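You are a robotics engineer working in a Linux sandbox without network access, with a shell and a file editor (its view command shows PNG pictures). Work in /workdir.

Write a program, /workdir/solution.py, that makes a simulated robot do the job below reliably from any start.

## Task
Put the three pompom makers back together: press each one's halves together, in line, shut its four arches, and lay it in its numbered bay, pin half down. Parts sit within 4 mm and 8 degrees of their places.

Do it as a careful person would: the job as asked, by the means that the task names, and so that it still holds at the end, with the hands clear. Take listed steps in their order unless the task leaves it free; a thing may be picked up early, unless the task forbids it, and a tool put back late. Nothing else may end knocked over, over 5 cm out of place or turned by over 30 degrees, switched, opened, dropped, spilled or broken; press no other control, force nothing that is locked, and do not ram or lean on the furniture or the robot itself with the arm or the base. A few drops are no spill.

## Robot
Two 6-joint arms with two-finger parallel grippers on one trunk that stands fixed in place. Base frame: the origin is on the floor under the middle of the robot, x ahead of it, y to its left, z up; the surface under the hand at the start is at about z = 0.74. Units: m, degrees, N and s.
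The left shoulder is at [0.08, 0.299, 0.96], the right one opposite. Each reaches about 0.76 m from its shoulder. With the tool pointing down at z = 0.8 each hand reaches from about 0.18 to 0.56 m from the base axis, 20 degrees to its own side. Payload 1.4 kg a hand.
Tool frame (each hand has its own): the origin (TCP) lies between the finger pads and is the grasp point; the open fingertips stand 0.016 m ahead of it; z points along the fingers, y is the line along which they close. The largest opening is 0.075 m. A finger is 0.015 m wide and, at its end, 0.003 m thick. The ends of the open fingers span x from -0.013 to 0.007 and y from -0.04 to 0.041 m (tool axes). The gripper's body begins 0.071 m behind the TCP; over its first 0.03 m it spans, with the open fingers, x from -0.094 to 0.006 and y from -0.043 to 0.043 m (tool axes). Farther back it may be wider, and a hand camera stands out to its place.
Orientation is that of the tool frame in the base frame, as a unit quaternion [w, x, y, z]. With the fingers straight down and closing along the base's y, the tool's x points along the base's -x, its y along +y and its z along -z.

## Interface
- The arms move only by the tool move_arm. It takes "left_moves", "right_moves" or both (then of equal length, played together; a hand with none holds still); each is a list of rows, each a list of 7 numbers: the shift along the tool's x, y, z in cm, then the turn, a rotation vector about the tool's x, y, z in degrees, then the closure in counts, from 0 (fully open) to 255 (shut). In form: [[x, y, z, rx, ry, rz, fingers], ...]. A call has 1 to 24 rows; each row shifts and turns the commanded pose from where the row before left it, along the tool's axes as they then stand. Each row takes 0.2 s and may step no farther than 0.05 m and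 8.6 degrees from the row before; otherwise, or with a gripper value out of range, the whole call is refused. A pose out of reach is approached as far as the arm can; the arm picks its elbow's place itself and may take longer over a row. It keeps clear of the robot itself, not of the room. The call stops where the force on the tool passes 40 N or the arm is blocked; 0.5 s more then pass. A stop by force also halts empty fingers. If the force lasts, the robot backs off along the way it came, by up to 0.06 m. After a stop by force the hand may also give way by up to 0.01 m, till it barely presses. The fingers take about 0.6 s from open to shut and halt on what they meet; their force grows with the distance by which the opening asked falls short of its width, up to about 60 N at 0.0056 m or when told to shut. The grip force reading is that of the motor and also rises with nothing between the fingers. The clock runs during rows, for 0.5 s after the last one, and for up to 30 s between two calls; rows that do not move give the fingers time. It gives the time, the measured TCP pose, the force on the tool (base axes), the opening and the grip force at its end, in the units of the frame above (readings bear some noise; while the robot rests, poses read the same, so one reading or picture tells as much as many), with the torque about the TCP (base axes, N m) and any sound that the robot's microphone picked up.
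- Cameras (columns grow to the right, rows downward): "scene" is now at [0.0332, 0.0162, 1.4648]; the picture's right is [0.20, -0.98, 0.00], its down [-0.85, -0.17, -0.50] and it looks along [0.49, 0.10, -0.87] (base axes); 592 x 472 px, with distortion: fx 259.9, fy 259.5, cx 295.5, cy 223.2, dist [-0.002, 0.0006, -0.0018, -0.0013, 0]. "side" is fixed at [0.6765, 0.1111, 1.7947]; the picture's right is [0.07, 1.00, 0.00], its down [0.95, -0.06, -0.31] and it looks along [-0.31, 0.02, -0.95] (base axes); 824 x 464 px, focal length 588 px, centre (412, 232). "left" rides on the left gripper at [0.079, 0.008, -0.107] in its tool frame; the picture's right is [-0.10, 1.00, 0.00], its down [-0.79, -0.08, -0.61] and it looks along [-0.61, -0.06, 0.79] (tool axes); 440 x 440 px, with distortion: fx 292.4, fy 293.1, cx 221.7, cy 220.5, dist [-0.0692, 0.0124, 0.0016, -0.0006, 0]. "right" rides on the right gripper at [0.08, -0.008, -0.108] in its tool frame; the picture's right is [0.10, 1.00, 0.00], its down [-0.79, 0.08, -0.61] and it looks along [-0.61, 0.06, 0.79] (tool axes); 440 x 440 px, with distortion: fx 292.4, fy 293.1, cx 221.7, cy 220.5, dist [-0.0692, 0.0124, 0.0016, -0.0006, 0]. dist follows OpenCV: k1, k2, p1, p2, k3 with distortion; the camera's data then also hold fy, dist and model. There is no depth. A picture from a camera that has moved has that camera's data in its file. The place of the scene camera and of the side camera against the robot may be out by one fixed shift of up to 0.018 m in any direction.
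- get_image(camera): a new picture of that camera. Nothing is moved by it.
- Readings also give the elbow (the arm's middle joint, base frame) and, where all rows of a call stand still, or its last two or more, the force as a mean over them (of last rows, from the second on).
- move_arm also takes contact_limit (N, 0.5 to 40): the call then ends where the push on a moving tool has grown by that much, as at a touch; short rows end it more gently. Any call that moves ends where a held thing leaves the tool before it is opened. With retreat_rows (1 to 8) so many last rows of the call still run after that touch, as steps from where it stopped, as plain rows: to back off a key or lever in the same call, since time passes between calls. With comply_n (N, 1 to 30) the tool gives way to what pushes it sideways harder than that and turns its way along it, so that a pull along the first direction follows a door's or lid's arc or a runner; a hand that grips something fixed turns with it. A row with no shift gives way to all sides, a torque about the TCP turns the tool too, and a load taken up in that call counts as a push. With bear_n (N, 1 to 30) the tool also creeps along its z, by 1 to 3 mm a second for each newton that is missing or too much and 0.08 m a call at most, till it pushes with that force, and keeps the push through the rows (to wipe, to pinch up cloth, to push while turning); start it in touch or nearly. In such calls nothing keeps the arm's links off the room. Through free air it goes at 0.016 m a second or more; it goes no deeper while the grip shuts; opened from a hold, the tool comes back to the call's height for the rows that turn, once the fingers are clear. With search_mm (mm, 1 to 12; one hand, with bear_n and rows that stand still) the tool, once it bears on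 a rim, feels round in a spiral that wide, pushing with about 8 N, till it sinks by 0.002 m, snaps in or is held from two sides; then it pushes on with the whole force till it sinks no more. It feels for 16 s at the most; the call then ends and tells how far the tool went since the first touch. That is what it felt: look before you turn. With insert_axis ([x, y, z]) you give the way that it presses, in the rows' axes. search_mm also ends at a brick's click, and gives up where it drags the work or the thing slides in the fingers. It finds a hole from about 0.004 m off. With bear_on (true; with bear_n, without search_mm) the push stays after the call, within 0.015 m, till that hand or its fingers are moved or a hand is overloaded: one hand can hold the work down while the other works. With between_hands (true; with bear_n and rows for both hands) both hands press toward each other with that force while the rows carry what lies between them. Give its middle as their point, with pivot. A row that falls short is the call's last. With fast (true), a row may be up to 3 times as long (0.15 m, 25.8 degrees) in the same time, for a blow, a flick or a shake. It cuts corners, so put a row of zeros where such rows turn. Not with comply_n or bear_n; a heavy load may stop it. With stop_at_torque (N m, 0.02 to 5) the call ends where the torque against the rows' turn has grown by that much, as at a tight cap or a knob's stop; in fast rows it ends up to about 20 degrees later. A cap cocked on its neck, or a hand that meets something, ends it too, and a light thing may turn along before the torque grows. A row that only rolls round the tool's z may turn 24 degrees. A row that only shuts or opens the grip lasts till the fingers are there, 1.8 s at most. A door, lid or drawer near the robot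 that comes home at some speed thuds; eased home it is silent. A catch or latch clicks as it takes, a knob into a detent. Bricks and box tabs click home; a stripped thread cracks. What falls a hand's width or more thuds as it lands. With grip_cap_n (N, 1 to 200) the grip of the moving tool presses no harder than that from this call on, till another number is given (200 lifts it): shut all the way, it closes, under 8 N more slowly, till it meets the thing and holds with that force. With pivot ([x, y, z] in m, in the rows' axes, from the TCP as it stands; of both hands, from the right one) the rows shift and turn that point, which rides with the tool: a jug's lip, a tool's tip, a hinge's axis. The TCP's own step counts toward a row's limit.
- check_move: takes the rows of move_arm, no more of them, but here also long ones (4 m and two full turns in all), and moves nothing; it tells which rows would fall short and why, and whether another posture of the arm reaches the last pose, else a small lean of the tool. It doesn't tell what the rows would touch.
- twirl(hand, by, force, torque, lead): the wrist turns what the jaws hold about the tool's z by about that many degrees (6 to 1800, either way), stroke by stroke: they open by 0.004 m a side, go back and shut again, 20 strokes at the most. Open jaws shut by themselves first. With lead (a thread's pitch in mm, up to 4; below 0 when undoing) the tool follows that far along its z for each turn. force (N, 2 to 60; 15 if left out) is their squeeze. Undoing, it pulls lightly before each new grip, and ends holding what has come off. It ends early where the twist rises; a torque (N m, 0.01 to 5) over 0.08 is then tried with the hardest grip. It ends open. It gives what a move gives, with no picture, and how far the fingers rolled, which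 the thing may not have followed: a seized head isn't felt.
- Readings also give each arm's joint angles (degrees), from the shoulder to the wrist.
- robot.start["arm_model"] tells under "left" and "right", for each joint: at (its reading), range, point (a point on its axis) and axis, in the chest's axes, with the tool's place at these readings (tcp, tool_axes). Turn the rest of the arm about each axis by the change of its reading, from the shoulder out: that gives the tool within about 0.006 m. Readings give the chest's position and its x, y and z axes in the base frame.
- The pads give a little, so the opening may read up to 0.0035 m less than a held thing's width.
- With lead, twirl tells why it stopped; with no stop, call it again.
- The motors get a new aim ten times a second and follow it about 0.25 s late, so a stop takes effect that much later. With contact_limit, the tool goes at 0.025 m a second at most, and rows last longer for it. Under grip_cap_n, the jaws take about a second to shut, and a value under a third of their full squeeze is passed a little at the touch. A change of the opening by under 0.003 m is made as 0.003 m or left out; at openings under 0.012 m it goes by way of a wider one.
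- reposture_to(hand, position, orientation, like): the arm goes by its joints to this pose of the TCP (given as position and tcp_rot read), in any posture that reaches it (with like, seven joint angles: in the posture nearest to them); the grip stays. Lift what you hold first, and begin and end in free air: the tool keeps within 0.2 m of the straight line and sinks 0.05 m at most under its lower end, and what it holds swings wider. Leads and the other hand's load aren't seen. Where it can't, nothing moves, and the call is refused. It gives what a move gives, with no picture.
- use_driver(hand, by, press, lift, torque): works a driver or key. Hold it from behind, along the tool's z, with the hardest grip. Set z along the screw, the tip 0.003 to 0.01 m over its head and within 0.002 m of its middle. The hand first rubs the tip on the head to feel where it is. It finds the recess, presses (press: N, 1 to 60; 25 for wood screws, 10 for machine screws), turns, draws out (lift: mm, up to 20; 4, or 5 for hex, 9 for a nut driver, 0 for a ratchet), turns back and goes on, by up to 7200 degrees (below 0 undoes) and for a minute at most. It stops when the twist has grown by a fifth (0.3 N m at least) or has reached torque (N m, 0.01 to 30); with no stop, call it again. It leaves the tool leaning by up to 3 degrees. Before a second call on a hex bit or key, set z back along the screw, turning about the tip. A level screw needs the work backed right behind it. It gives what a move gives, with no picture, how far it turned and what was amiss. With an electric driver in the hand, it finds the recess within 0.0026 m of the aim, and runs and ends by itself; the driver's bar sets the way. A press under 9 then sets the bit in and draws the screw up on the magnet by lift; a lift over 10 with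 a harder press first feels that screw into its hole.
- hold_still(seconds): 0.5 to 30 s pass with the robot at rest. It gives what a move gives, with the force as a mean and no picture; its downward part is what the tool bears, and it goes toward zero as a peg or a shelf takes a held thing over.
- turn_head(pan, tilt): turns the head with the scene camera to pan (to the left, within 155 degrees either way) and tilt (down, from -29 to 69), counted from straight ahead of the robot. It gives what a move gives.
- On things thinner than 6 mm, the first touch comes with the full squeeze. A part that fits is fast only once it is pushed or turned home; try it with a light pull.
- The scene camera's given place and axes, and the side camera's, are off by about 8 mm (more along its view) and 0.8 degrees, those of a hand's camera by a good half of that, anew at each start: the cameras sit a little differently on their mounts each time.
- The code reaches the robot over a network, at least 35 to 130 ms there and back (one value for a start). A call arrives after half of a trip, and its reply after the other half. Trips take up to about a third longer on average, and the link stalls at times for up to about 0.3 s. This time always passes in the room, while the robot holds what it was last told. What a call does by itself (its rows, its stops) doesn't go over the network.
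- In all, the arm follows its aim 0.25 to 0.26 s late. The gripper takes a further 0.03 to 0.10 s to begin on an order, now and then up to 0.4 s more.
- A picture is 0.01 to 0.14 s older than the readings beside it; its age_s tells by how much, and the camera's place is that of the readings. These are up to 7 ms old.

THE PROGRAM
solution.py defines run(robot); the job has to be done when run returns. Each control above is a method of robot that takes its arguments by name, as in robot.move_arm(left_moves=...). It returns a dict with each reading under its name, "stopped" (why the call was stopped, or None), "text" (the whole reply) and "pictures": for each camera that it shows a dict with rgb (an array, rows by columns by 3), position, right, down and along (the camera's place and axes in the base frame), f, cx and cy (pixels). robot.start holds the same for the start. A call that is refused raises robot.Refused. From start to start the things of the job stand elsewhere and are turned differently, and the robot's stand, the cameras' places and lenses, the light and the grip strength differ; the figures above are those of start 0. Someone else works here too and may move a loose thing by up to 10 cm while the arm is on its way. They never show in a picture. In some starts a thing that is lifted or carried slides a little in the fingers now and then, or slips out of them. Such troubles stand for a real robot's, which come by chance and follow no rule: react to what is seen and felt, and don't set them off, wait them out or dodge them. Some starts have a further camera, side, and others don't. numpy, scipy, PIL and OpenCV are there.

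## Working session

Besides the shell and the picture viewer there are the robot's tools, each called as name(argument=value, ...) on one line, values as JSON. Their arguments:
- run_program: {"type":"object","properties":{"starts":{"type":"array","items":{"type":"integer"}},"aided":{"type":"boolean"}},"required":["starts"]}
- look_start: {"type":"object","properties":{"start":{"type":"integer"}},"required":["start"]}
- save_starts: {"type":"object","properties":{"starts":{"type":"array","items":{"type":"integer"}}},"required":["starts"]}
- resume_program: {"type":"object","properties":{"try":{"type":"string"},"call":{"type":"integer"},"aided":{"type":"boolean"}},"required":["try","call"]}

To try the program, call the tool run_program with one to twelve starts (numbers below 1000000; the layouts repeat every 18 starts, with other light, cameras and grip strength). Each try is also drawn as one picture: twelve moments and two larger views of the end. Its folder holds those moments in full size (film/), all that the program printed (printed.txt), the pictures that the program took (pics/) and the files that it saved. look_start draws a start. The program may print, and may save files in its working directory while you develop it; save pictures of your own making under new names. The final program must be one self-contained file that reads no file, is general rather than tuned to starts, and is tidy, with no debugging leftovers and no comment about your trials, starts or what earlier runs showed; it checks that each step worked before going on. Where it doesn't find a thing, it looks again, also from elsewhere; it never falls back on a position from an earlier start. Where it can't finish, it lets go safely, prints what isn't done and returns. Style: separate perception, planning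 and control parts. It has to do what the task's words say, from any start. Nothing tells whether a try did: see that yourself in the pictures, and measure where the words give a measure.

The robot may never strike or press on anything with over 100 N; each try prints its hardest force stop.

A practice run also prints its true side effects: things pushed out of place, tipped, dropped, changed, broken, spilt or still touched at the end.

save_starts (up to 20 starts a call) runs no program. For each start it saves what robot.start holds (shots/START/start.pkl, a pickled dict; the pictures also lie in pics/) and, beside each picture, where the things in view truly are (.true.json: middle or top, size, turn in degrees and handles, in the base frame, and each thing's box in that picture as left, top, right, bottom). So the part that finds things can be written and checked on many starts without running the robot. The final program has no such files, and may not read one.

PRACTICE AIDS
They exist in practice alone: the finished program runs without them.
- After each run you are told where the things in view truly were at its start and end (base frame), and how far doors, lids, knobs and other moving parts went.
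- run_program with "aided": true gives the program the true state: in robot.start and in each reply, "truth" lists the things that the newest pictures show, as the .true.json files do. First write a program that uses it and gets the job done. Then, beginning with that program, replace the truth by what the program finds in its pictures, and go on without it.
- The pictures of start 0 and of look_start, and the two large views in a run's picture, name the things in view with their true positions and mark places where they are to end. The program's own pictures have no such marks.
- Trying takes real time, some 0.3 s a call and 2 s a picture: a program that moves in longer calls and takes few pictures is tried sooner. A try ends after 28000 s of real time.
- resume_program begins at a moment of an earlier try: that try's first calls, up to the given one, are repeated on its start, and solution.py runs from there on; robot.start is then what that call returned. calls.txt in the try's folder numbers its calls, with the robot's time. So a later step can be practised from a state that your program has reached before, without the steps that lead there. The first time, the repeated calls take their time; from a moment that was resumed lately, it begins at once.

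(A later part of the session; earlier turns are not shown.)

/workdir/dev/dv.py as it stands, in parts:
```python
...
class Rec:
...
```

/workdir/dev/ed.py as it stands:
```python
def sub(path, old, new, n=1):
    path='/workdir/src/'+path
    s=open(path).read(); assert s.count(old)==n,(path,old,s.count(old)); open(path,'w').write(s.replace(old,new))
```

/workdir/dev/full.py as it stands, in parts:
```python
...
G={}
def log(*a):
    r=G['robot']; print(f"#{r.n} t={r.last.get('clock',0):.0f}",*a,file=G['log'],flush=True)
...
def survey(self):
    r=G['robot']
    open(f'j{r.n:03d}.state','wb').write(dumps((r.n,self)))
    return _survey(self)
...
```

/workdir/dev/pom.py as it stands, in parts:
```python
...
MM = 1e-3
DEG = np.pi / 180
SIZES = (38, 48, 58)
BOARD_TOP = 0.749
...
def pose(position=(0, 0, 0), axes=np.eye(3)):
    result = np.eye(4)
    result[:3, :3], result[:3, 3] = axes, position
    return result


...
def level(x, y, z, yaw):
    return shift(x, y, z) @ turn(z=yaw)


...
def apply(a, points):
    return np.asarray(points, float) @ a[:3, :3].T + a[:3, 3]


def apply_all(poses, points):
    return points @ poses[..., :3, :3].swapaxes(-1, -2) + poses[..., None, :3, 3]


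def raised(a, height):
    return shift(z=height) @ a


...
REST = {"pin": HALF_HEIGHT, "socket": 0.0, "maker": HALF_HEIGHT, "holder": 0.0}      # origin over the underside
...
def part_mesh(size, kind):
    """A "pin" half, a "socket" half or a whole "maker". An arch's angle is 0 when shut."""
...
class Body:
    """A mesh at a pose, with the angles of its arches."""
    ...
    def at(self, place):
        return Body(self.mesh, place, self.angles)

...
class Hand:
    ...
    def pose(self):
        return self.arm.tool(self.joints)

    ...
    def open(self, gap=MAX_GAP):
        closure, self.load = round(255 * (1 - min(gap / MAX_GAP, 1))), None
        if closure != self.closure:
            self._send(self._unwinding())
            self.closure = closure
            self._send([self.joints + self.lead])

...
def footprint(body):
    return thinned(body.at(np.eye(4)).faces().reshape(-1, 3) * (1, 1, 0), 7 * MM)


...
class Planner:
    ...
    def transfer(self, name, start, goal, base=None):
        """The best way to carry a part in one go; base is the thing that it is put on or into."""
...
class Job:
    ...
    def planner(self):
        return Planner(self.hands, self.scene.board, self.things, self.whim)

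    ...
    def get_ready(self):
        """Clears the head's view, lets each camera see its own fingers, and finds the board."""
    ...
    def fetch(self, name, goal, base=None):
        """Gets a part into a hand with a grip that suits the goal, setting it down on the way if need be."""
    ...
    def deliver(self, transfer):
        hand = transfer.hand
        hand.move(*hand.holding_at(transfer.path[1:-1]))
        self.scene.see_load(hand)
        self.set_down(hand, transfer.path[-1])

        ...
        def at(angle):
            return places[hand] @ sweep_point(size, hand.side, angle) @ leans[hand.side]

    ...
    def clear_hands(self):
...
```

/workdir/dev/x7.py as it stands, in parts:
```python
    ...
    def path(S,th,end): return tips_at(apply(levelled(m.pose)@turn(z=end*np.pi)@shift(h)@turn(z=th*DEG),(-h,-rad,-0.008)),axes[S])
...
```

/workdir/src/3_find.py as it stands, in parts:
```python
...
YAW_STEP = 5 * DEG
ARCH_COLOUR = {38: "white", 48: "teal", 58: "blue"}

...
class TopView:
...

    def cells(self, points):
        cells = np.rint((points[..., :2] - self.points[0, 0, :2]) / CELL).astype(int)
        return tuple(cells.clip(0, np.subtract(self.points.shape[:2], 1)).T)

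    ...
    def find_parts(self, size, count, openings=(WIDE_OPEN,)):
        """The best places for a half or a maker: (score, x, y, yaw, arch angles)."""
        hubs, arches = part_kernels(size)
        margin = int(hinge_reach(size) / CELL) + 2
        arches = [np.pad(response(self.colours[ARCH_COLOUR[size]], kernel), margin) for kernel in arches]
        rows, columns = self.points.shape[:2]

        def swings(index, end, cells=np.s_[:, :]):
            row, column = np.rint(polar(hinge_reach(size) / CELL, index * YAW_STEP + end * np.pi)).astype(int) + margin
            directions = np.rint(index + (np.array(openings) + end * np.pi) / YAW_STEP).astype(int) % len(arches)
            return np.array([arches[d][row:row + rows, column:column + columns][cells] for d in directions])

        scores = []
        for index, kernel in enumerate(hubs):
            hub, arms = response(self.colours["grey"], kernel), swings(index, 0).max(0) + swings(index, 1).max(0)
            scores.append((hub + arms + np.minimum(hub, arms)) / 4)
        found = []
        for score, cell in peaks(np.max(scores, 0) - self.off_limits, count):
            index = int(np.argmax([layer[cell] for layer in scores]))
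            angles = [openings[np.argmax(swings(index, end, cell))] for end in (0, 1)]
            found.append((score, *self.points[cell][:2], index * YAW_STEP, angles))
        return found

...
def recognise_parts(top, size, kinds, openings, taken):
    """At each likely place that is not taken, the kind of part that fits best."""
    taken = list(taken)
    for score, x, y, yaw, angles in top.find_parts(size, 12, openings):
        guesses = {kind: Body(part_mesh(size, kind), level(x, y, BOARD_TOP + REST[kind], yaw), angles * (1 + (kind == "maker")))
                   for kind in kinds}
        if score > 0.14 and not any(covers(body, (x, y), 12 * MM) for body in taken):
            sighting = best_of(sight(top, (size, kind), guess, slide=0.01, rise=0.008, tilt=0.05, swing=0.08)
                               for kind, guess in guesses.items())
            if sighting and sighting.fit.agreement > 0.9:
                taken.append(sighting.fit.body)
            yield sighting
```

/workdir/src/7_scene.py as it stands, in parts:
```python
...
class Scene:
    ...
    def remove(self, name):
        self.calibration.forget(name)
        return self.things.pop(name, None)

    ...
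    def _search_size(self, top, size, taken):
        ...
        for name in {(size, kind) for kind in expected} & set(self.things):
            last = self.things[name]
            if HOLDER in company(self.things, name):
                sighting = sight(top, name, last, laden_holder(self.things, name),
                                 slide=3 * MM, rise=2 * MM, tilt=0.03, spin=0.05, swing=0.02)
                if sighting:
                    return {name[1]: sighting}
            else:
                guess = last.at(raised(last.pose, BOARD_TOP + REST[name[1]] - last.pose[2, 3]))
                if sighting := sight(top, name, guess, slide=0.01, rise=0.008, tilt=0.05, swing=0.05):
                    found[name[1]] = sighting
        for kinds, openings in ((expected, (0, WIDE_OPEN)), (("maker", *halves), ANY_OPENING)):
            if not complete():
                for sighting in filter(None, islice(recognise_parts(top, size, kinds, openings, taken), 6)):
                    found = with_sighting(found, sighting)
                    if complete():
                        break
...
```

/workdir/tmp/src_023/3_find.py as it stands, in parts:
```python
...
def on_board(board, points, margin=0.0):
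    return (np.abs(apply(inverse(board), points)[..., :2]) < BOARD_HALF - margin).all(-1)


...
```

View /workdir/tmp/v.jpg

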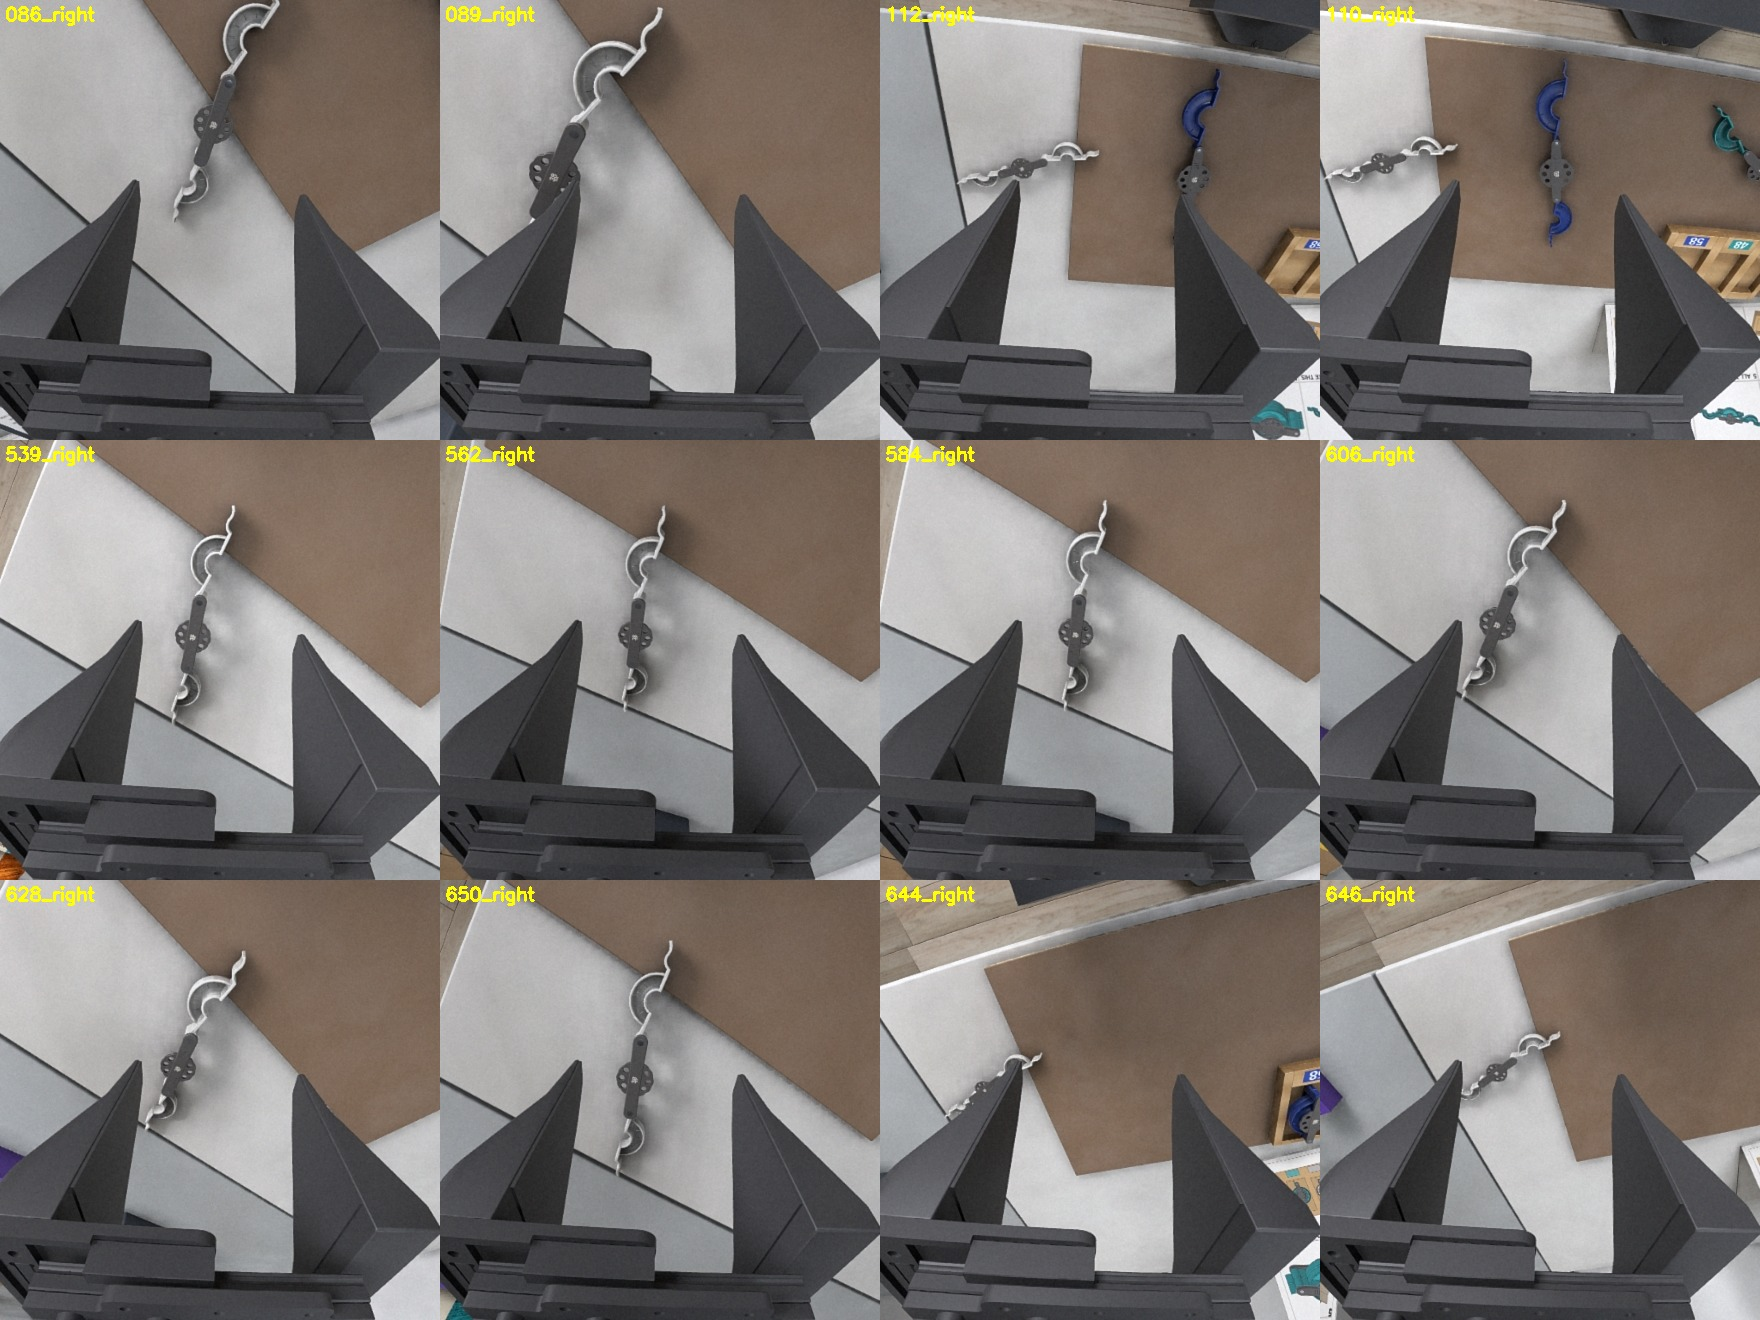

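```bash
cd /workdir; cat src/2_fit.py
```

```text
# =============================================================================================
# Perception: fitting shapes to a picture
# =============================================================================================

OPPONENT = np.float32([[0.33, 0.33, 0.33], [1, 0, -1], [-0.5, 1, -0.5]])

# Schedules of a fit, stage by stage: pixel size, iterations, and whether light and shade count beside colour.
NEAR_BY_COLOUR = ((3, 6, False), (2, 4, False), (1, 10, True))
WIDE_BY_COLOUR = ((6, 6, False),) + NEAR_BY_COLOUR
FAR_BY_COLOUR = ((10, 6, False),) + WIDE_BY_COLOUR
NEAR_BY_SHADE = ((3, 4, True), (2, 3, True), (1, 10, True))
CLOSE_BY_SHADE, CLOSEST_BY_SHADE = NEAR_BY_SHADE[1:], ((1, 12, True),)
WIDE_BY_SHADE = ((6, 6, True), (3, 6, True), (2, 4, True), (1, 10, True))


def blur(image, sigma):
    return cv2.GaussianBlur(image, (0, 0), sigma)


def colour_traits(rgb):
    """Greenness, blueness and lightness; a change of light shifts them alike for all colours."""
    log = np.log(rgb + 8)
    return np.stack([log[..., 1] - log[..., 0], log[..., 2] - log[..., 1], log.mean(-1)], -1)


def redness_of(traits):
    return -traits[..., 0] - traits[..., 1]


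def filled_in(image, known, reach):
    """The image as carried over from its known pixels to all others."""
    known = known[..., None]
    return ((blur(image * known, reach) + 0.003 * blur(image * known, 10) + 1e-6 * image.mean((0, 1)))
            / (blur(known, reach) + 0.003 * blur(known, 10) + 1e-6)[..., None])


def camera_pose(picture):
    u, _, v = np.linalg.svd(np.array([picture["right"], picture["down"], picture["along"]], float).T)
    return pose(picture["position"], u @ v)


class View:
    """An undistorted picture with its camera and the pixels that are of use."""

    def __init__(self, picture, camera):
        self.camera = camera
        self.focal = np.array([picture["f"], picture.get("fy", picture["f"])])
        self.centre = np.array([picture["cx"], picture["cy"]])
        lens = np.array([[self.focal[0], 0, self.centre[0]], [0, self.focal[1], self.centre[1]], [0, 0, 1]])
        self.size = np.array(picture["rgb"].shape[1::-1])
        maps = cv2.initUndistortRectifyMap(lens, np.array(picture.get("dist", [0] * 5), float), None, lens,
                                           tuple(self.size), cv2.CV_32FC1)
        self.image = cv2.remap(np.float32(picture["rgb"]), *maps, cv2.INTER_CUBIC, None, cv2.BORDER_REPLICATE).clip(0, 255)
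        self.usable = cv2.remap(np.ones(self.image.shape[:2], np.float32), *maps, cv2.INTER_NEAREST)
        self.fingers, self.clear_of_fingers = [], np.ones_like(self.usable)
        self.board, self.traits = np.ones_like(self.usable), colour_traits(blur(self.image, 0.7))

    def project(self, points):
        local = apply(inverse(self.camera), points)
        depth = np.maximum(local[..., 2:], 1e-3)
        return local[..., :2] / depth * self.focal + self.centre, depth[..., 0]

    def hide(self, corners, mask=None):
        """Leaves out whatever lies behind the convex solid with these corners."""
        steps = np.linspace(0, 1, 6)[:, None, None, None]
        pixels, depth = self.project((corners[:, None] * steps + corners * (1 - steps)).reshape(-1, 3))
        if (depth > 0.015).sum() > 2:
            cv2.fillConvexPoly(self.usable if mask is None else mask, cv2.convexHull(np.int32(pixels[depth > 0.015])), 0)

    def mark_board(self, board):
        """Finds the pixels behind which the board lies, and takes all colours against the bare board nearby."""
        pixels = np.dstack(np.meshgrid(*map(np.arange, self.size)))
        rays = np.dstack([(pixels - self.centre) / self.focal, np.ones(pixels.shape[:2])]) @ self.camera[:3, :3].T
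        ground = self.camera[:3, 3] + rays * (BOARD_TOP - self.camera[2, 3]) / np.minimum(rays[..., 2:], -1e-3)
        inner = on_board(board, ground, 0.03) & (self.usable * self.clear_of_fingers > 0)
        if inner.sum() < 1000:
            return
        self.traits -= np.median(self.traits[inner], 0)
        redness = redness_of(self.traits)
        brown = np.uint8(on_board(board, ground, -0.03) & (redness > -0.16) & (cv2.dilate(redness, np.ones((7, 7))) < 0.2))
        _, patches = cv2.connectedComponents(cv2.morphologyEx(brown, cv2.MORPH_OPEN, np.ones((3, 3))))
        brown = np.isin(patches, patches[inner]) & (patches > 0)
        if brown.any():
            self.board = cv2.fillConvexPoly(np.zeros_like(self.usable), cv2.convexHull(cv2.findNonZero(np.uint8(brown))), 1)
            bare = np.float32(brown & (np.abs(self.traits) < (0.1, 0.08, 0.7)).all(2))
            self.traits -= blur(self.traits * bare[..., None], 20) / (blur(bare, 20) + 0.02)[..., None]

    def silhouette(self, faces, thickness=1):
        pixels, depth = self.project(faces)
        corners = np.int32(pixels[depth.min(1) > 0.02] * 8)
        return cv2.polylines(np.zeros_like(self.usable), list(corners), True, 1, thickness, shift=3)


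def rasterise(pixels, depth, width, height):
    """Index of the nearest triangle (-1 for none) and its inverse depth at each pixel."""
    def spans(first, count):
        return np.arange(count.sum()) - np.repeat(np.cumsum(count) - count - first, count)

    def safe(divisor):
        return np.where(np.abs(divisor) < 1e-9, 1e-9, divisor)

    def whole(values, limit):
        return np.clip(np.ceil(values), 0, limit).astype(int)

    top = whole(pixels[..., 1].min(1), height)
    rows = whole(pixels[..., 1].max(1), height) - top
    face, y = np.repeat(np.arange(len(pixels)), rows), spans(top, rows)
    a = pixels[face]
    b = np.roll(a, 1, 1)
    along = (y[:, None] - a[..., 1]) / safe(b[..., 1] - a[..., 1])
    crossing, x = (along >= 0) & (along <= 1), a[..., 0] + along * (b[..., 0] - a[..., 0])
    left = whole(np.where(crossing, x, 1e9).min(1), width)
    count = np.maximum(whole(np.where(crossing, x, -1e9).max(1), width) - left, 0)
    corners = np.dstack([pixels, 1 / depth])
    normal = np.cross(corners[:, 1] - corners[:, 0], corners[:, 2] - corners[:, 0])
    slope = -normal[:, :2] / safe(normal[:, 2:])
    offset = corners[:, 0, 2] - (slope * pixels[:, 0]).sum(1)
    x = spans(left, count)
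    nearness = np.repeat(offset[face] + slope[face, 1] * y, count) + np.repeat(slope[face, 0], count) * x
    keys = (np.clip(nearness, 0, 1e3) * 1e5).astype(np.int64) << 16 | np.repeat(face + 1, count)
    buffer = np.zeros(width * height, np.int64)
    np.maximum.at(buffer, np.repeat(y * width, count) + x, keys)
    buffer = buffer.reshape(height, width)
    return (buffer & 65535) - 1, (buffer >> 16) * 1e-5


class Patch:
    """The part of a view around some bodies, at a given pixel size."""

    def __init__(self, view, bodies, scale, shade):
        pixels, depth = view.project(np.concatenate([body.faces()[:, 0] for body in bodies]))
        pixels, margin = pixels[depth > 0.02], 10 + 4 * scale
        if not len(pixels):
            raise Setback("the thing is behind the camera")
        self.view, self.scale = view, scale
        self.corner = np.clip(pixels.min(0) - margin, 0, view.size).astype(int)
        self.width, self.height = (np.clip(pixels.max(0) + margin, 0, view.size).astype(int) - self.corner) // scale
        if min(self.width, self.height) < 4:
            raise Setback("the thing is out of view")
        window = np.s_[self.corner[1]:self.corner[1] + self.height * scale, self.corner[0]:self.corner[0] + self.width * scale]
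        image = view.image[window]
        if not shade:
            image = 100 * (image + 8) / (image + 8).mean(2, keepdims=True)
        self.image = blur(self.shrink(image), 0.55 if scale == 1 else 0.9)
        self.usable = self.shrink(view.usable[window])
        self.softness = 0.8 if scale == 1 else 1.0
        board = blur(self.shrink(view.board[window]), self.softness)
        self.grounds = [ground for ground in (board, 1 - board) if ground.max() > 0.01]

    def shrink(self, image):
        return cv2.resize(image, (self.width, self.height), interpolation=cv2.INTER_AREA)


class Rendering:
    """Bodies drawn into a patch at twice its resolution, in the colours that the patch shows there."""

    def __init__(self, patch, bodies):
        self.patch, self.bodies = patch, bodies
        self._draw()
        self._paint()

    def _draw(self):
        patch, view = self.patch, self.patch.view
        faces = np.concatenate([body.faces() for body in self.bodies])
        normals = np.cross(faces[:, 1] - faces[:, 0], faces[:, 2] - faces[:, 0])
        pixels, depth = view.project(faces)
        facing = np.flatnonzero(((normals * (faces[:, 0] - view.camera[:3, 3])).sum(1) < -1e-14) & (depth.min(1) > 0.02))
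        samples = (pixels[facing] - patch.corner + 0.5) * 2 / patch.scale - 0.5
        ids, self.nearness = rasterise(samples, depth[facing], 2 * patch.width, 2 * patch.height)
        shown = np.bincount(ids.ravel() + 1, minlength=len(facing) + 1)[1:] > 0
        if shown.sum() < 10:
            raise Setback("the thing is out of view")
        self.ids = np.r_[0, np.cumsum(shown)][ids + 1]
        shown = facing[shown]
        self.centres = faces[shown].mean(1)
        self.normals = normals[shown] / np.linalg.norm(normals[shown], axis=1)[:, None]
        self.owner = np.repeat(np.arange(len(self.bodies)), [len(body.mesh.faces) for body in self.bodies])[shown]
        self.material = np.concatenate([body.mesh.material for body in self.bodies])[shown]
        self.link = np.concatenate([body.mesh.link for body in self.bodies])[shown]

    def _paint(self):
        """Faces of one material that lie near each other and face the same way share their colour."""
        patch, fine = self.patch, self.patch.scale == 1
        cover = blur(patch.shrink(np.float32(self.ids > 0)), patch.softness)
        bare = (cover < 0.04) * patch.usable
        self.background = sum(ground[..., None] * filled_in(patch.image, bare * (ground > 0.95), 2.0 if fine else 5.0)
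                              for ground in patch.grounds)
        rows, columns = np.nonzero(self.ids)
        face, pixel = self.ids[rows, columns] - 1, rows // 2 * patch.width + columns // 2
        gather = sparse.csr_matrix((patch.usable.ravel()[pixel] + np.float32(1e-4), (face, pixel)),
                                   shape=(len(self.centres), patch.width * patch.height))
        bend, reach = (0.3, 0.015) if fine else (0.8, 0.06)
        traits = np.float32(np.c_[self.normals / bend, (self.centres - self.centres.mean(0)) / reach])
        kinds = self.material + 16 * self.owner
        share = []
        for kind in np.unique(kinds):
            own = np.flatnonzero(kinds == kind)
            norm = (traits[own] ** 2).sum(1) / 2
            likeness = np.exp(traits[own] @ traits[own].T - norm[:, None] - norm) + 1e-4
            share.append((own, likeness / (likeness @ np.asarray(gather[own].sum(1)))))
        self.colours, residual = np.zeros((len(self.centres) + 1, 3), np.float32), patch.image
        for _ in range(3):
            sums = gather @ residual.reshape(-1, 3)
            for own, weights in share:
                self.colours[own + 1] = (self.colours[own + 1] + weights @ sums[own]).clip(0, 255)
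            self.image = blur(patch.shrink(self.colours[self.ids]), patch.softness) + (1 - cover)[..., None] * self.background
            residual = patch.image - self.image

    def zone(self, chosen):
        """How far each usable pixel is covered by the chosen faces."""
        return self.patch.shrink(np.float32(np.r_[False, chosen][self.ids])) * self.patch.usable

    def telling(self):
        """The usable pixels, less the labels' digits, which are not drawn."""
        return self.patch.usable * (blur(self.zone(self.material == DIGITS), 1.3) < 0.1)

    def sensitivity(self, count):
        """Change of each pixel's opponent colours with each freedom of the first bodies."""
        patch, view = self.patch, self.patch.view
        rates = []
        for index, body in enumerate(self.bodies[:count]):
            rates.append(body.motion(self.centres, self.link) * (self.owner == index)[:, None, None])
        rates = np.concatenate(rates, 1) @ view.camera[:3, :3]
        local = apply(inverse(view.camera), self.centres)[:, None]
        across = rates[..., :2] - rates[..., 2:] * local[..., :2] / local[..., 2:]
        flow = np.float32(across / local[..., 2:] * view.focal / patch.scale)
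        total = 0
        for axis, (down, right) in enumerate(((0, 1), (1, 0))):
            y, x = np.nonzero(self.ids[:2 * patch.height - down, :2 * patch.width - right] != self.ids[down:, right:])
            a, b, behind = self.ids[y, x], self.ids[y + down, x + right], self.background[y // 2, x // 2]
            step = np.where(a[:, None] > 0, self.colours[a], behind) - np.where(b[:, None] > 0, self.colours[b], behind)
            front = np.where(self.nearness[y, x] > self.nearness[y + down, x + right], a, b) - 1
            change = flow[front, :, axis, None] * (step @ OPPONENT.T)[:, None] / 4
            pixel = np.r_[y // 2 * patch.width + x // 2, (y + down) // 2 * patch.width + (x + right) // 2]
            spread = sparse.csr_matrix((np.ones(len(pixel), np.float32), (pixel, np.tile(np.arange(len(a)), 2))),
                                       shape=(patch.width * patch.height, len(a)))
            total = total + spread @ change.reshape(len(a), flow.shape[1] * 3)
        total = blur(total.reshape(patch.height, patch.width, -1), patch.softness)
        return total.reshape(patch.width * patch.height, -1, 3), flow

    def agreement(self, owner):
        """Share of the picture's fine structure around a body that the rendering explains."""
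        near = (blur(self.zone(self.owner == owner), 1.5) > 0.08) & (blur(self.telling(), 1.5) > 0.9)
        images = blur(self.patch.image, 0.7), blur(self.image, 0.7)
        seen, drawn = (((image - blur(image, 2.5)) @ OPPONENT.T)[near] for image in images)
        return float((seen * drawn).sum() / np.sqrt((seen ** 2).sum() * (drawn ** 2).sum() + 1e-9)) * self.presence(owner)

    def presence(self, owner):
        """0 for a part that has merely taken on the colours of the ground around it, 1 for one that stands out."""
        own = self.zone(self.owner == owner) > 0.5
        if not len(self.bodies[owner].angles) or not own.any():
            return float(own.any())
        contrast = (colour_traits(self.patch.image[own]) - colour_traits(self.background[own])) * (1, 1, 0.5)
        return float(ramp(np.median(np.linalg.norm(contrast, axis=1)), 0.03, 0.1))


@dataclass
class Fit:
    body: Body
    covariance: np.ndarray
    agreement: float


def freedom(body, slide=0.015, rise=0.015, tilt=0.08, spin=0.08, swing=0.2):
    """How far a body and its arches may be from a guess."""
    return np.r_[slide, slide, rise, tilt, tilt, spin, [swing] * len(body.angles)]


def fit_bodies(view, guesses, still=(), stages=WIDE_BY_SHADE, freedoms=None):
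    """Moves the guessed bodies, as far as their freedoms allow, till their rendering matches the view."""
    freedoms = freedoms or [freedom(body) for body in guesses]
    stiffness, ends = np.concatenate(freedoms) ** -2.0, np.cumsum([len(f) for f in freedoms])
    bodies = list(guesses)
    for scale, iterations, shade in stages:
        patch = Patch(view, bodies, scale, shade)
        for _ in range(iterations):
            drawn = Rendering(patch, bodies + list(still) + view.fingers)
            slopes, flow = drawn.sensitivity(len(bodies))
            residual = (patch.image - drawn.image) @ OPPONENT.T
            if scale == 1:
                residual -= 0.8 * blur(residual, 4)
            counted = drawn.telling() if scale == 1 else patch.usable
            active = np.flatnonzero(blur(drawn.zone(drawn.owner < len(bodies)), 1.3) * counted > 0.02)
            if len(active) < 20:
                raise Setback("the thing is hidden")
            gain = 1 / (blur(np.maximum(patch.image, drawn.image).mean(2), 2).ravel()[active] + 40)
            misfit = ((residual.reshape(-1, 3)[active] * gain[:, None]) ** 2).sum(1)
            noise = np.percentile(misfit, 75) + 1e-6
            doubt = 1 + misfit / (noise * (6 if scale == 1 else 20))
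            weight = gain * np.sqrt(patch.usable.ravel()[active] / doubt / (10 * noise))
            rows = np.float64(slopes[active] * weight[:, None, None]).transpose(1, 0, 2).reshape(len(stiffness), -1)
            strayed = np.concatenate([body.change_from(guess) for body, guess in zip(bodies, guesses)])
            covariance = np.linalg.inv(rows @ rows.T + np.diag(stiffness))
            step = 1.4 * covariance @ (rows @ (residual.reshape(-1, 3)[active] * weight[:, None]).ravel() - stiffness * strayed)
            bodies = [body.changed(change) for body, change in zip(bodies, np.split(step, ends))]
            moved = np.linalg.norm(np.einsum("fpa,p->fa", flow, step), axis=1)[drawn.owner < len(bodies)]
            if np.sqrt(np.mean(moved ** 2)) < (0.03 if scale == 1 else 0.06):
                break
    return [Fit(body, covariance[end - len(free):end, end - len(free):end], drawn.agreement(index))
            for index, (body, free, end) in enumerate(zip(bodies, freedoms, ends))]


def best_fits(view, guesses, freedoms, schedules, still=(), enough=0.75):
    """Tries one schedule of pixel sizes after another till the first body fits well."""
    tried = []
    for stages in schedules:
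        tried.append(fit_bodies(view, guesses, still, stages, freedoms))
        *earlier, latest = (fits[0] for fits in tried)
        if latest.agreement > enough or any(np.abs(latest.body.change_from(fit.body)).max() < 3e-3 for fit in earlier):
            break
    return max(tried, key=lambda fits: fits[0].agreement)
```

```bash
cd /workdir; grep -n -A14 -E "^def (settled|on_board|company|levelled|covers|overlap)" src/*.py | grep -v '^--' | cut -d- -f3- | cut -c1-170 | head -90; grep -n "BOARD_HALF\|on_board" src/*.py | cut -c1-190; cat dev/case.py; ls shots | wc -l
```

```text
src/0_head.py:102:def levelled(a):
    return level(*a[:3, 3], yaw_of(a))


src/0_head.py:106:def settled(a):
    """The pose without a tilt that is too slight to be real."""
    return levelled(a) if tilt_of(a) < 3 * DEG else a


def wrap(angle, period=2 * np.pi):
    return (angle + period / 2) % period - period / 2


def polar(radius, angle):
    return np.stack([radius * np.cos(angle), radius * np.sin(angle)], -1)


def ramp(values, start, end):
    return np.clip((values - start) / (end - start), 0, 1).astype(np.float32)
src/1_shapes.py:157:def on_board(board, points, margin=0.0):
    return (np.abs(apply(inverse(board), points)[..., :2]) < BOARD_HALF - margin).all(-1)


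def bay_pose(holder, size):
    """Where a maker lies in its bay."""
    return levelled(holder) @ shift(*BAY_PLACE[size], BAY_FLOOR + HALF_HEIGHT)


def finger_mesh(gap):
    """The two wedge-shaped fingers in the tool frame."""
    z = np.r_[16, 15, 13, 10, np.linspace(5, -50, 12)]
    rounding = np.r_[4.45, 2.2, 0.7, [0] * 13]
    front = np.interp(z, (-50, 16), (10.6, 8.2)) - rounding
    back = np.interp(z, (-50, 16), (-51.6, -5.25)) + rounding
src/1_shapes.py:225:def covers(body, point, within=8 * MM):
    """Whether a point lies this close to the body, seen from above."""
    return np.linalg.norm(body.faces()[:, 0, :2] - point, axis=1).min() < within


src/1_shapes.py:230:def overlap(a, b):
    return covers(a, b.pose[:2, 3]) or covers(b, a.pose[:2, 3])


src/1_shapes.py:234:def company(things, name):
    """The things that this one lies on or under."""
    def together(a, b):
        if a == HOLDER:
            return (np.abs(apply(inverse(things[a].pose), things[b].pose[:3, 3])[:2]) < HOLDER_HALF + 0.01).all()
        return together(b, a) if b == HOLDER else distance(things[a].pose, things[b].pose) < 0.04

    return [other for other in things if other != name and together(name, other)]


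def laden_holder(things, without=None):
    """The holder and the parts in it as one rigid body."""
    holder = things[HOLDER]
    faces, material = [holder_mesh().faces], [holder_mesh().material]
    for name in set(company(things, HOLDER)) - {without}:
src/1_shapes.py:13:BOARD_HALF, HOLDER_HALF = np.array([180, 440]) * MM, np.array([69, 107]) * MM
src/1_shapes.py:157:def on_board(board, points, margin=0.0):
src/1_shapes.py:158:    return (np.abs(apply(inverse(board), points)[..., :2]) < BOARD_HALF - margin).all(-1)
src/2_fit.py:76:        inner = on_board(board, ground, 0.03) & (self.usable * self.clear_of_fingers > 0)
src/2_fit.py:81:        brown = np.uint8(on_board(board, ground, -0.03) & (redness > -0.16) & (cv2.dilate(redness, np.ones((7, 7))) < 0.2))
src/3_find.py:89:        (score, cell), = peaks(response(brown, contrast_kernel(stencil(rectangle(0, 0, *BOARD_HALF), yaw, 0.49))), 1)
src/3_find.py:98:        self.points = grid(board[:2, 3] - BOARD_HALF - 0.14, board[:2, 3] + BOARD_HALF + 0.14, BOARD_TOP + height)
src/3_find.py:99:        self.known, self.off_limits = known, ~on_board(board, self.points, (0.012, -0.045))
src/6_plan.py:141:        self.board, self.low = board, board[:2, 3] - BOARD_HALF - 0.2
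src/6_plan.py:142:        self.shape = np.int32((BOARD_HALF + 0.2) * 2 / CELL)
src/6_plan.py:167:        behind = points[..., 0] - 0.15 * (points[..., 2] - BOARD_TOP) - self.board[0, 3] - BOARD_HALF[0]
src/6_plan.py:198:        xs, ys = (np.arange(-(half // step), half // step + 1) * step for half, step in zip(BOARD_HALF - margin, spacing))
src/6_plan.py:202:        inside = (BOARD_HALF - np.abs(apply(inverse(self.board), places[:, :3, 3])[:, :2])).min(1)
src/6_plan.py:349:        before = BOARD_HALF[0] + 0.045 + height * np.tan(pitch)
src/7_scene.py:73:            if name == HOLDER or on_board(self.board, self.things[name].pose[:3, 3]) and not company(self.things, name):
import sys; sys.path.insert(0,'/workdir/dev')
from dv import *
import glob
class Fake:
    def __init__(s,pic): s.pic=pic
    def get_image(s,camera): return s.pic
def case(path):
    c=pickle.load(open(path,'rb')); scene,a,k=loads(c['case'],Fake(c['picture']))
    for v in a[0] if c['name']=='search_parts' else a[:1] if c['name']=='search_holder' else ():
        v.board,v.traits=np.ones_like(v.usable),colour_traits(blur(v.image,0.7)); v.mark_board(scene.board)
    return scene,a,k,c['truth']
56
```

```bash
cd /workdir; cat dev/dv.py; ls dev; cat runs/039_start1008/printed.txt; du -sh runs; df -h . | tail -1
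```

```text
"""Development helpers (not part of the solution)."""
import os,sys,pickle,time
os.environ.setdefault('OMP_NUM_THREADS','1'); os.environ.setdefault('OPENBLAS_NUM_THREADS','1')
import numpy as np, cv2
import pom
from pom import *
np.set_printoptions(precision=2, suppress=True, linewidth=170)
class Rec:
    def __init__(s,robot,verbose=False):
        s._r=robot; s.start=robot.start; s.Refused=robot.Refused; s.n=0; s.last=robot.start; s.truth={}; s.f=open('calls_full.txt','w'); s.note(robot.start)
    def note(s,rep):
        if isinstance(rep,dict):
            for t in rep.get('truth',None) or []:
                k=t['name']+(str(int(round(t['size'][0]*1000-31))) if 'half' in t['name'] else '')
                s.truth[k]=t
    def __getattr__(s,name):
        f=getattr(s._r,name)
        def call(**kw):
            rep=f(**kw); s.n+=1; s.note(rep)
            if name!='get_image': s.last=rep
            else: s.picture=rep
            o={k:(len(v) if k.endswith('moves') else v) for k,v in kw.items()}
            txt=rep.get('text','')
            s.f.write(f"#{s.n} {name} {o} stopped={rep.get('stopped')}\n   {txt if name!='get_image' else ''}\n"); s.f.flush()
            if rep.get('stopped'): print('  !! call',s.n,'stopped:',rep['stopped'])
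            return rep
        return call
def fmt(p):
    return f"({p[0,3]*1e3:.1f},{p[1,3]*1e3:.1f},{(p[2,3]-BOARD_TOP)*1e3:.1f} yaw {yaw_of(p)/DEG:.1f} tilt {min(tilt_of(p),np.pi-tilt_of(p))/DEG:.1f})"
def fd(d): return f"[{d[0]*1e3:.1f} {d[1]*1e3:.1f} {d[2]*1e3:.1f} | {d[3]/DEG:.1f} {d[4]/DEG:.1f} {d[5]/DEG:.1f}]"
def overlay(view,bodies,name):
    im=view.image.copy()*(0.6+0.4*view.usable[...,None]); im=cv2.resize(im,None,fx=2,fy=2,interpolation=cv2.INTER_CUBIC).clip(0,255)
    faces=np.concatenate([b.faces() for b in bodies]); lab=np.concatenate([b.mesh.link+10*i+1 for i,b in enumerate(bodies)])
    px,dep=view.project(faces); ok=dep.min(1)>0.02
    ids,_=rasterise((px[ok]+0.5)*2-0.5,dep[ok],im.shape[1],im.shape[0]); L=np.r_[lab[ok],0][ids]
    e=(L!=np.roll(L,1,0))|(L!=np.roll(L,1,1)); im[e]=0.4*im[e]+0.6*np.array((255,255,0))
    cv2.imwrite(name,np.uint8(im)[::-1,::-1,::-1])
MESHES={id(part_mesh(z,k)):(z,k) for z in SIZES for k in ('pin','socket','maker')}; MESHES[id(holder_mesh())]=HOLDER
def _img(a,scale): return np.float32(a)/scale
class _P(pickle.Pickler):
    def persistent_id(s,o): return 'robot' if isinstance(o,Rec) else MESHES.get(id(o))
    def reducer_override(s,o):
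        if isinstance(o,np.ndarray) and o.dtype==np.float32 and o.size>100000: return _img,(np.uint8(o+0.5),1)
        return NotImplemented
def dumps(o):
    import io; f=io.BytesIO(); _P(f).dump(o); return f.getvalue()
def loads(b,rec):
    import io
    class U(pickle.Unpickler):
        def persistent_load(s,i): return rec if i=='robot' else holder_mesh() if i==HOLDER else part_mesh(*i)
    return U(io.BytesIO(b)).load()
def load_state(path,rec):
    n,state=loads(open(path,'rb').read(),rec); rec.n=n
    return state
COL={38:'white',48:'teal',58:'blue'}
def true_half(tr,size,kind):
    lv='lower' if kind=='pin' else 'upper'; t=tr[f'{kind} half{size}']
    pv=[tr[f'{COL[size]} {w} {lv} arch']['pivot'] for w in ('first','second')]
    c=np.mean([t['centre'][:2],pv[0][:2],pv[1][:2]],0); z=t['centre'][2]+(0.003 if kind=='pin' else -0.008)
    return np.r_[c,z],t['yaw']
def true_rel(tr,size):
    a,ya=true_half(tr,size,'pin'); b,yb=true_half(tr,size,'socket')
    return np.r_[(b-a)*1e3,(yb-ya+90)%180-90]
__pycache__
b1.py
b1r.py
base.py
build.py
calib.py
calib2.py
cam.py
case.py
cl.py
dry.py
dv.py
e1.py
e10.py
e11.py
e12.py
e13.py
e14.py
e17.py
e19.py
e2.py
e3.py
e4.py
e5.py
e6.py
e7.py
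e8.py
e9.py
ed.py
fing.py
fing2.py
full.py
hold.py
kin.py
lg.sh
mont.py
plot.py
pom.py
pv.py
records.pkl
refine.py
reinit.py
shape.py
sm.sh
t1.py
t10.py
t11.py
t12.py
t13.py
t14.py
t15.py
t16.py
t17.py
t18.py
t2.py
t2.sh
t5.py
t6.py
t7.py
t8.py
t9.py
tr.py
vis.py
wrapper.py
x1.py
x10.py
x2.py
x3.py
x4.py
x5.py
x6.py
x7.py
x8.py
x9.py
x_jit.py
Looking again, because a place is out of reach.
Looking again, because a place is out of reach.
Looking again, because the 58 mm pin half is not where it was.
The 38 mm maker lies shut in its bay.
The 48 mm maker lies shut in its bay.
The 58 mm maker lies shut in its bay.
14G	runs
/dev/vda        252G   16G   66G  19% /
```

```bash
cd /workdir; export OMP_NUM_THREADS=1; cat dev/e12.py; cat dev/x10.py; python - <<'E'
import json,glob
seen=set()
for d in sorted(glob.glob('shots/*'))[:18]:
    ts={}
    for f in glob.glob(d+'/**/*.true.json',recursive=True):
        j=json.load(open(f)); j=j if isinstance(j,list) else j.get('things',j)
        for t in j: ts[t['name']]=t
    b=ts.get('work board')
    if not b: continue
    print(d,b['centre'],{n:([round(t['centre'][i]-b['centre'][i],3) for i in range(3)],t.get('size')) for n,t in ts.items() if not any(w in n for w in ('arch','half','work board','holder'))})
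E
```

```text
import glob,re,sys,collections,numpy as np
R=collections.defaultdict(list)
for d in sorted(sum((glob.glob('/workdir/runs/'+p) for p in sys.argv[1:]),[])):
    try: L=open(d+'/log.txt').read().split('\n')
    except OSError: continue
    for l in L:
        m=re.search(r'ROUTE m\d+ .*(left|right) cost',l)
        if m: side=m[1][0]
        m=re.search(r'over \(.*rel \[(.*?)\|.*true bay \[(.*?)\]',l)
        if m: est,tru=np.array(m[1].split(),float),np.array(m[2].split(),float)
        m=re.search(r'SEATED (\d+) (FAILED )?\S+ \[(.*?)\|.*bay \[(.*?)\] \S+ tt(\d+)',l)
        if m:
            f=np.array(m[4].split(),float); e=np.array(m[3].split(),float)
            R[int(m[1])].append((d[-3:],side,est,tru,f,int(m[5]),bool(m[2]),e))
for z in (38,48,58):
    v=R[z]; ok=[x for x in v if x[5]<4]
    print(z,len(v),'final true mean',np.mean([x[4] for x in ok],0).round(2),'sd',np.std([x[4] for x in ok],0).round(2),'y values',sorted(collections.Counter(round(x[4][1],1) for x in ok).items()))
    for s in 'lr':
        w=[x for x in ok if x[1]==s]
        if w: print('   ',s,len(w),'hover est-true',np.mean([x[2]-x[3] for x in w],0).round(2),'final-hover true',np.mean([x[4]-x[3] for x in w],0).round(2),np.std([x[4]-x[3] for x in w],0).round(2),'check est-true',np.mean([x[7]-x[4] for x in w],0).round(2),np.std([x[7]-x[4] for x in w],0).round(2))
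    print('    bad',[(x[0],x[1],x[2][:2].tolist(),x[3][:2].tolist(),x[4].tolist(),x[5]) for x in v if x[5]>=4])
from dv import *
def run(robot):
    robot=Rec(robot); robot.get_image
    c=pickle.load(open('/workdir/runs/023_start3/c447_see_over.pkl','rb')); scene,(hand,base),k=loads(c['case'],robot)
    hand.move(raised(hand.pose,0.045))
    out=[]
    def step(cmd,rows=1):
        hand._send([cmd]*rows); out.append((cmd.copy(),hand.joints.copy(),robot.last['left_contact_force'],robot.last['left_torque']))
    for j in (1,2,3,0,4):
        c0=hand.joints+hand.lead; q0=hand.joints.copy(); s=(0.3 if j==1 else 0.2)*DEG; rows=[]
        for k in [*range(1,7),*range(5,-7,-1),*range(-5,1)]:
            cmd=c0.copy(); cmd[j]+=k*s; step(cmd); rows.append((hand.joints-q0)/DEG)
        rows=np.array(rows); print('joint',j,'step',s/DEG,np.round(rows[:,j],2).tolist(),'others',np.abs(np.delete(rows,j,1)).max(0))
    F=Hand.FRICTION; c0=hand.joints+hand.lead; sg=np.array([1,1,1,1,1,1])
    for pre in (1,-1,1,-1):
        step(c0+pre*2.0*F); a=hand.joints.copy()
        seq=[c0+F*amp*(-1)**i for i,amp in enumerate((1.5,1.35,1.2,1.05,0.9,0.75,0.6)) for _ in range(2)]+[c0]
        hand._send(seq); print('dither',pre,(a-c0)/DEG,(hand.joints-c0)/DEG,fmt(hand.pose))
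    pickle.dump(out,open('steps.pkl','wb'))
shots/0 [0.436, 0.07, 0.744] {}
shots/1 [0.436, -0.08, 0.744] {}
shots/10 [0.436, -0.03, 0.744] {}
shots/11 [0.486, -0.13, 0.744] {}
shots/12 [0.536, 0.02, 0.744] {'pompom kit box': ([-0.092, -0.779, 0.014], [0.085, 0.052, 0.036])}
shots/13 [0.486, -0.08, 0.744] {}
shots/14 [0.536, 0.02, 0.744] {}
shots/16 [0.436, 0.07, 0.744] {}
shots/17 [0.536, -0.13, 0.744] {}
shots/18 [0.436, 0.07, 0.744] {}
shots/19 [0.436, -0.08, 0.744] {}
shots/2 [0.386, -0.08, 0.744] {}
shots/21 [0.536, 0.07, 0.744] {}
shots/23 [0.386, 0.02, 0.744] {}
shots/24 [0.436, -0.08, 0.744] {}
```

```bash
cd /workdir; export OMP_NUM_THREADS=1; grep -l "search_parts" dev/*.py; cat dev/t18.py; ls runs/03[3-8]*/c*_search_parts.pkl | wc -l
```

```text
dev/case.py
dev/e5.py
dev/e6.py
dev/e7.py
dev/e8.py
dev/full.py
dev/pom.py
dev/t12.py
dev/t13.py
dev/t14.py
dev/t16.py
dev/t2.py
dev/t7.py
dev/t8.py
"""see_over: schedules compared."""
import sys; sys.path.insert(0,'/workdir/dev')
from case import *
FINE=((1,12,True),); MID=((2,3,True),(1,10,True))
k,m=int(sys.argv[1]),int(sys.argv[2]); out=[]
for path in sorted(glob.glob('/workdir/runs/03[45]*/c*_see_over.pkl'))[k::m]:
    scene,(hand,base),_,tr=case(path)
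    if base!=HOLDER: continue
    size=hand.load.name[0]
    try: h=tr["maker holder"]; t=(true_half(tr,size,"pin")[0]-bay_pose(level(*h["centre"][:2],BOARD_TOP,(h["yaw"]+90)*DEG),size)[:3,3])*1e3
    except Exception: continue
    (view,_),lower=scene._look_at(hand,base),scene.things[base].at(levelled(scene.things[base].pose))
    row=dict(path=path[14:-13],truth=t,prior=difference(bay_pose(lower.pose,size),hand.carried.pose))
    for nm,st,sl in (('near',NEAR_BY_SHADE,3),('fine',FINE,3),('mid',MID,3),('near1',NEAR_BY_SHADE,1)):
        fr=[freedom(lower,sl*MM,0.4*MM,0.005,0.015,FIRM),freedom_in_grip(hand.carried,0.3*MM)]
        b,h=fit_bodies(view,[lower,hand.carried],(),st,fr)
        row[nm]=(b.agreement,h.agreement,difference(bay_pose(levelled(b.body.pose),size),h.body.pose),b.body.change_from(lower),np.sqrt(np.diag(b.covariance))[:2])
    out.append(row)
pickle.dump(out,open(f'/workdir/tmp/t17_{k}.pkl','wb'))
117
```

View /workdir/start0/pics/000_side.png

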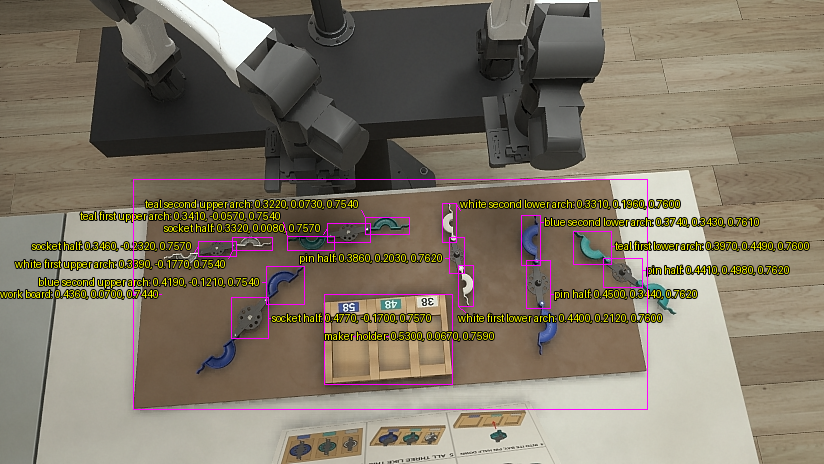

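```bash
cd /workdir; export OMP_NUM_THREADS=1; python - <<'E'
import sys; sys.path.insert(0,'dev')
from ed import sub
sub('3_find.py','''        self.known, self.off_limits = known, ~on_board(board, self.points, (0.012, -0.045))
''','''        self.board, self.known, self.off_limits = board, known, ~on_board(board, self.points, -SEARCHED_BEYOND)
''')
sub('3_find.py','''ARCH_COLOUR = {38''','''SEARCHED_BEYOND = np.array([0.015, 0.125])      # the board's long edges and its ends
ARCH_COLOUR = {38''')
sub('3_find.py','''    def cells(self, points):
        cells = np.rint(''','''    def resting_height(self, kind, x, y):
        """Beside the board a part lies lower, with one end or both on the table."""
        return BOARD_TOP + REST[kind] - 5 * MM * (not on_board(self.board, (x, y, BOARD_TOP)))

    def cells(self, points):
        cells = np.rint(''')
sub('3_find.py','''        guesses = {kind: Body(part_mesh(size, kind), level(x, y, BOARD_TOP + REST[kind], yaw), angles * (1 + (kind == "maker")))
                   for kind in kinds}
''','''        guesses = {kind: Body(part_mesh(size, kind), level(x, y, top.resting_height(kind, x, y), yaw),
                              angles * (1 + (kind == "maker"))) for kind in kinds}
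''')
sub('3_find.py','''            angles = [openings[np.argmax(swings(index, end, cell))] for end in (0, 1)]
''','''            angles = [openings[np.argmax(swings(index, end, cell) + 0.05 * np.equal(openings, max(openings)))] for end in (0, 1)]
''')
sub('7_scene.py','''last.at(raised(last.pose, BOARD_TOP + REST[name[1]] - last.pose[2, 3]))''','''last.at(raised(last.pose, top.resting_height(name[1], *last.pose[:2, 3]) - last.pose[2, 3]))''')
E
python dev/build.py; cat > dev/x11.py <<'E'
"""Puts parts off the board first, forgets them, then does the job (only the first maker unless WHOLE)."""
import full
from full import *
PLANS=[
 {(38,'pin'):(0.0,0.53,60),(38,'socket'):(0.05,-0.54,100)},
 {(38,'pin'):(-0.06,0.50,0),(38,'socket'):(0.04,-0.50,10)},
 {(38,'pin'):(-0.12,0.55,100),(38,'socket'):(-0.1,-0.55,60)},
 {(38,'pin'):(0.17,0.36,80),(38,'socket'):(-0.16,-0.38,95)},
 {(48,'pin'):(0.02,0.54,30),(48,'socket'):(0.1,-0.53,150)},
 {(58,'pin'):(0.06,0.53,0),(58,'socket'):(-0.05,-0.54,120)},
]
class Stop(BaseException): pass
def run(robot):
    G['robot']=robot=Rec(robot); G['log']=open('log.txt','w'); G['save']=False; t=time.time()
    job=Job(robot); job.get_ready(); job.survey(); b=job.scene.board
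    table=eval(open('/workdir/tmp/plans.txt').read()); key=min(table,key=lambda k:np.hypot(k[0]-b[0,3],k[1]-b[1,3])); plan=PLANS[table[key]]
    log('PLAN',plan)
    for name,(x,y,yaw) in plan.items():
        for dx,dyaw in product((0,-0.06,0.06,-0.1),(0,30,-30)):
            goal=b@level(x+dx,y,REST[name[1]]-0.009*(not on_board(b,apply(b,(x+dx,y,0)))),(yaw+dyaw)*DEG)
            rooms=job.planner().ground.rooms(apply_all(goal[None],footprint(job.things[name])))
            if min(r[0] for n,r in rooms.items() if n!=name)>0.012 and np.isfinite(job.planner().transfer(name,job.things[name].pose,goal).cost): break
        else: log('no place',name); continue
        try: job.deliver(job.fetch(name,goal))
        except Setback as e: log('placing:',e)
        job.clear_hands(); job.scene.remove(name)
    G['save']=True; size=next(iter(plan))[0]
    job.begun={s:0 if s==size else 50 for s in SIZES}
    def shut(size): raise Stop()
    job.shut=shut
    try: job.run()
    except Stop: job.clear_hands()
    print(f"cpu {time.process_time():.0f} s, {robot.n} calls")
E
python - <<'E'
import json,glob
for i in range(18):
    ts={}
    for s in (i,i+18,i+36):
      for f in glob.glob(f'/workdir/shots/{s}/**/*.true.json',recursive=True):
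        j=json.load(open(f)); j=j if isinstance(j,list) else j.get('things',j)
        for t in j: ts[t['name']]=t
    print(i,ts.get('work board',{}).get('centre'))
E
```

```text
0 [0.436, 0.07, 0.744]
1 [0.436, -0.08, 0.744]
2 [0.386, -0.08, 0.744]
3 [0.536, 0.07, 0.744]
4 [0.436, -0.08, 0.744]
5 [0.386, 0.02, 0.744]
6 [0.436, -0.08, 0.744]
7 [0.436, -0.08, 0.744]
8 None
9 None
10 [0.436, -0.03, 0.744]
11 [0.486, -0.13, 0.744]
12 [0.536, 0.02, 0.744]
13 [0.486, -0.08, 0.744]
14 [0.536, 0.02, 0.744]
15 [0.536, -0.03, 0.744]
16 [0.436, 0.07, 0.744]
17 [0.536, -0.13, 0.744]
```

```bash
cd /workdir; echo '{(0.436,0.07):0,(0.386,0.02):1,(0.436,-0.03):2,(0.436,-0.08):3,(0.486,-0.08):4,(0.536,0.02):1}' > tmp/plans.txt; printf "import sys; sys.path.insert(0,'/workdir/dev')\nfrom x11 import run\n" > solution.py
```

```text
(no output)
```

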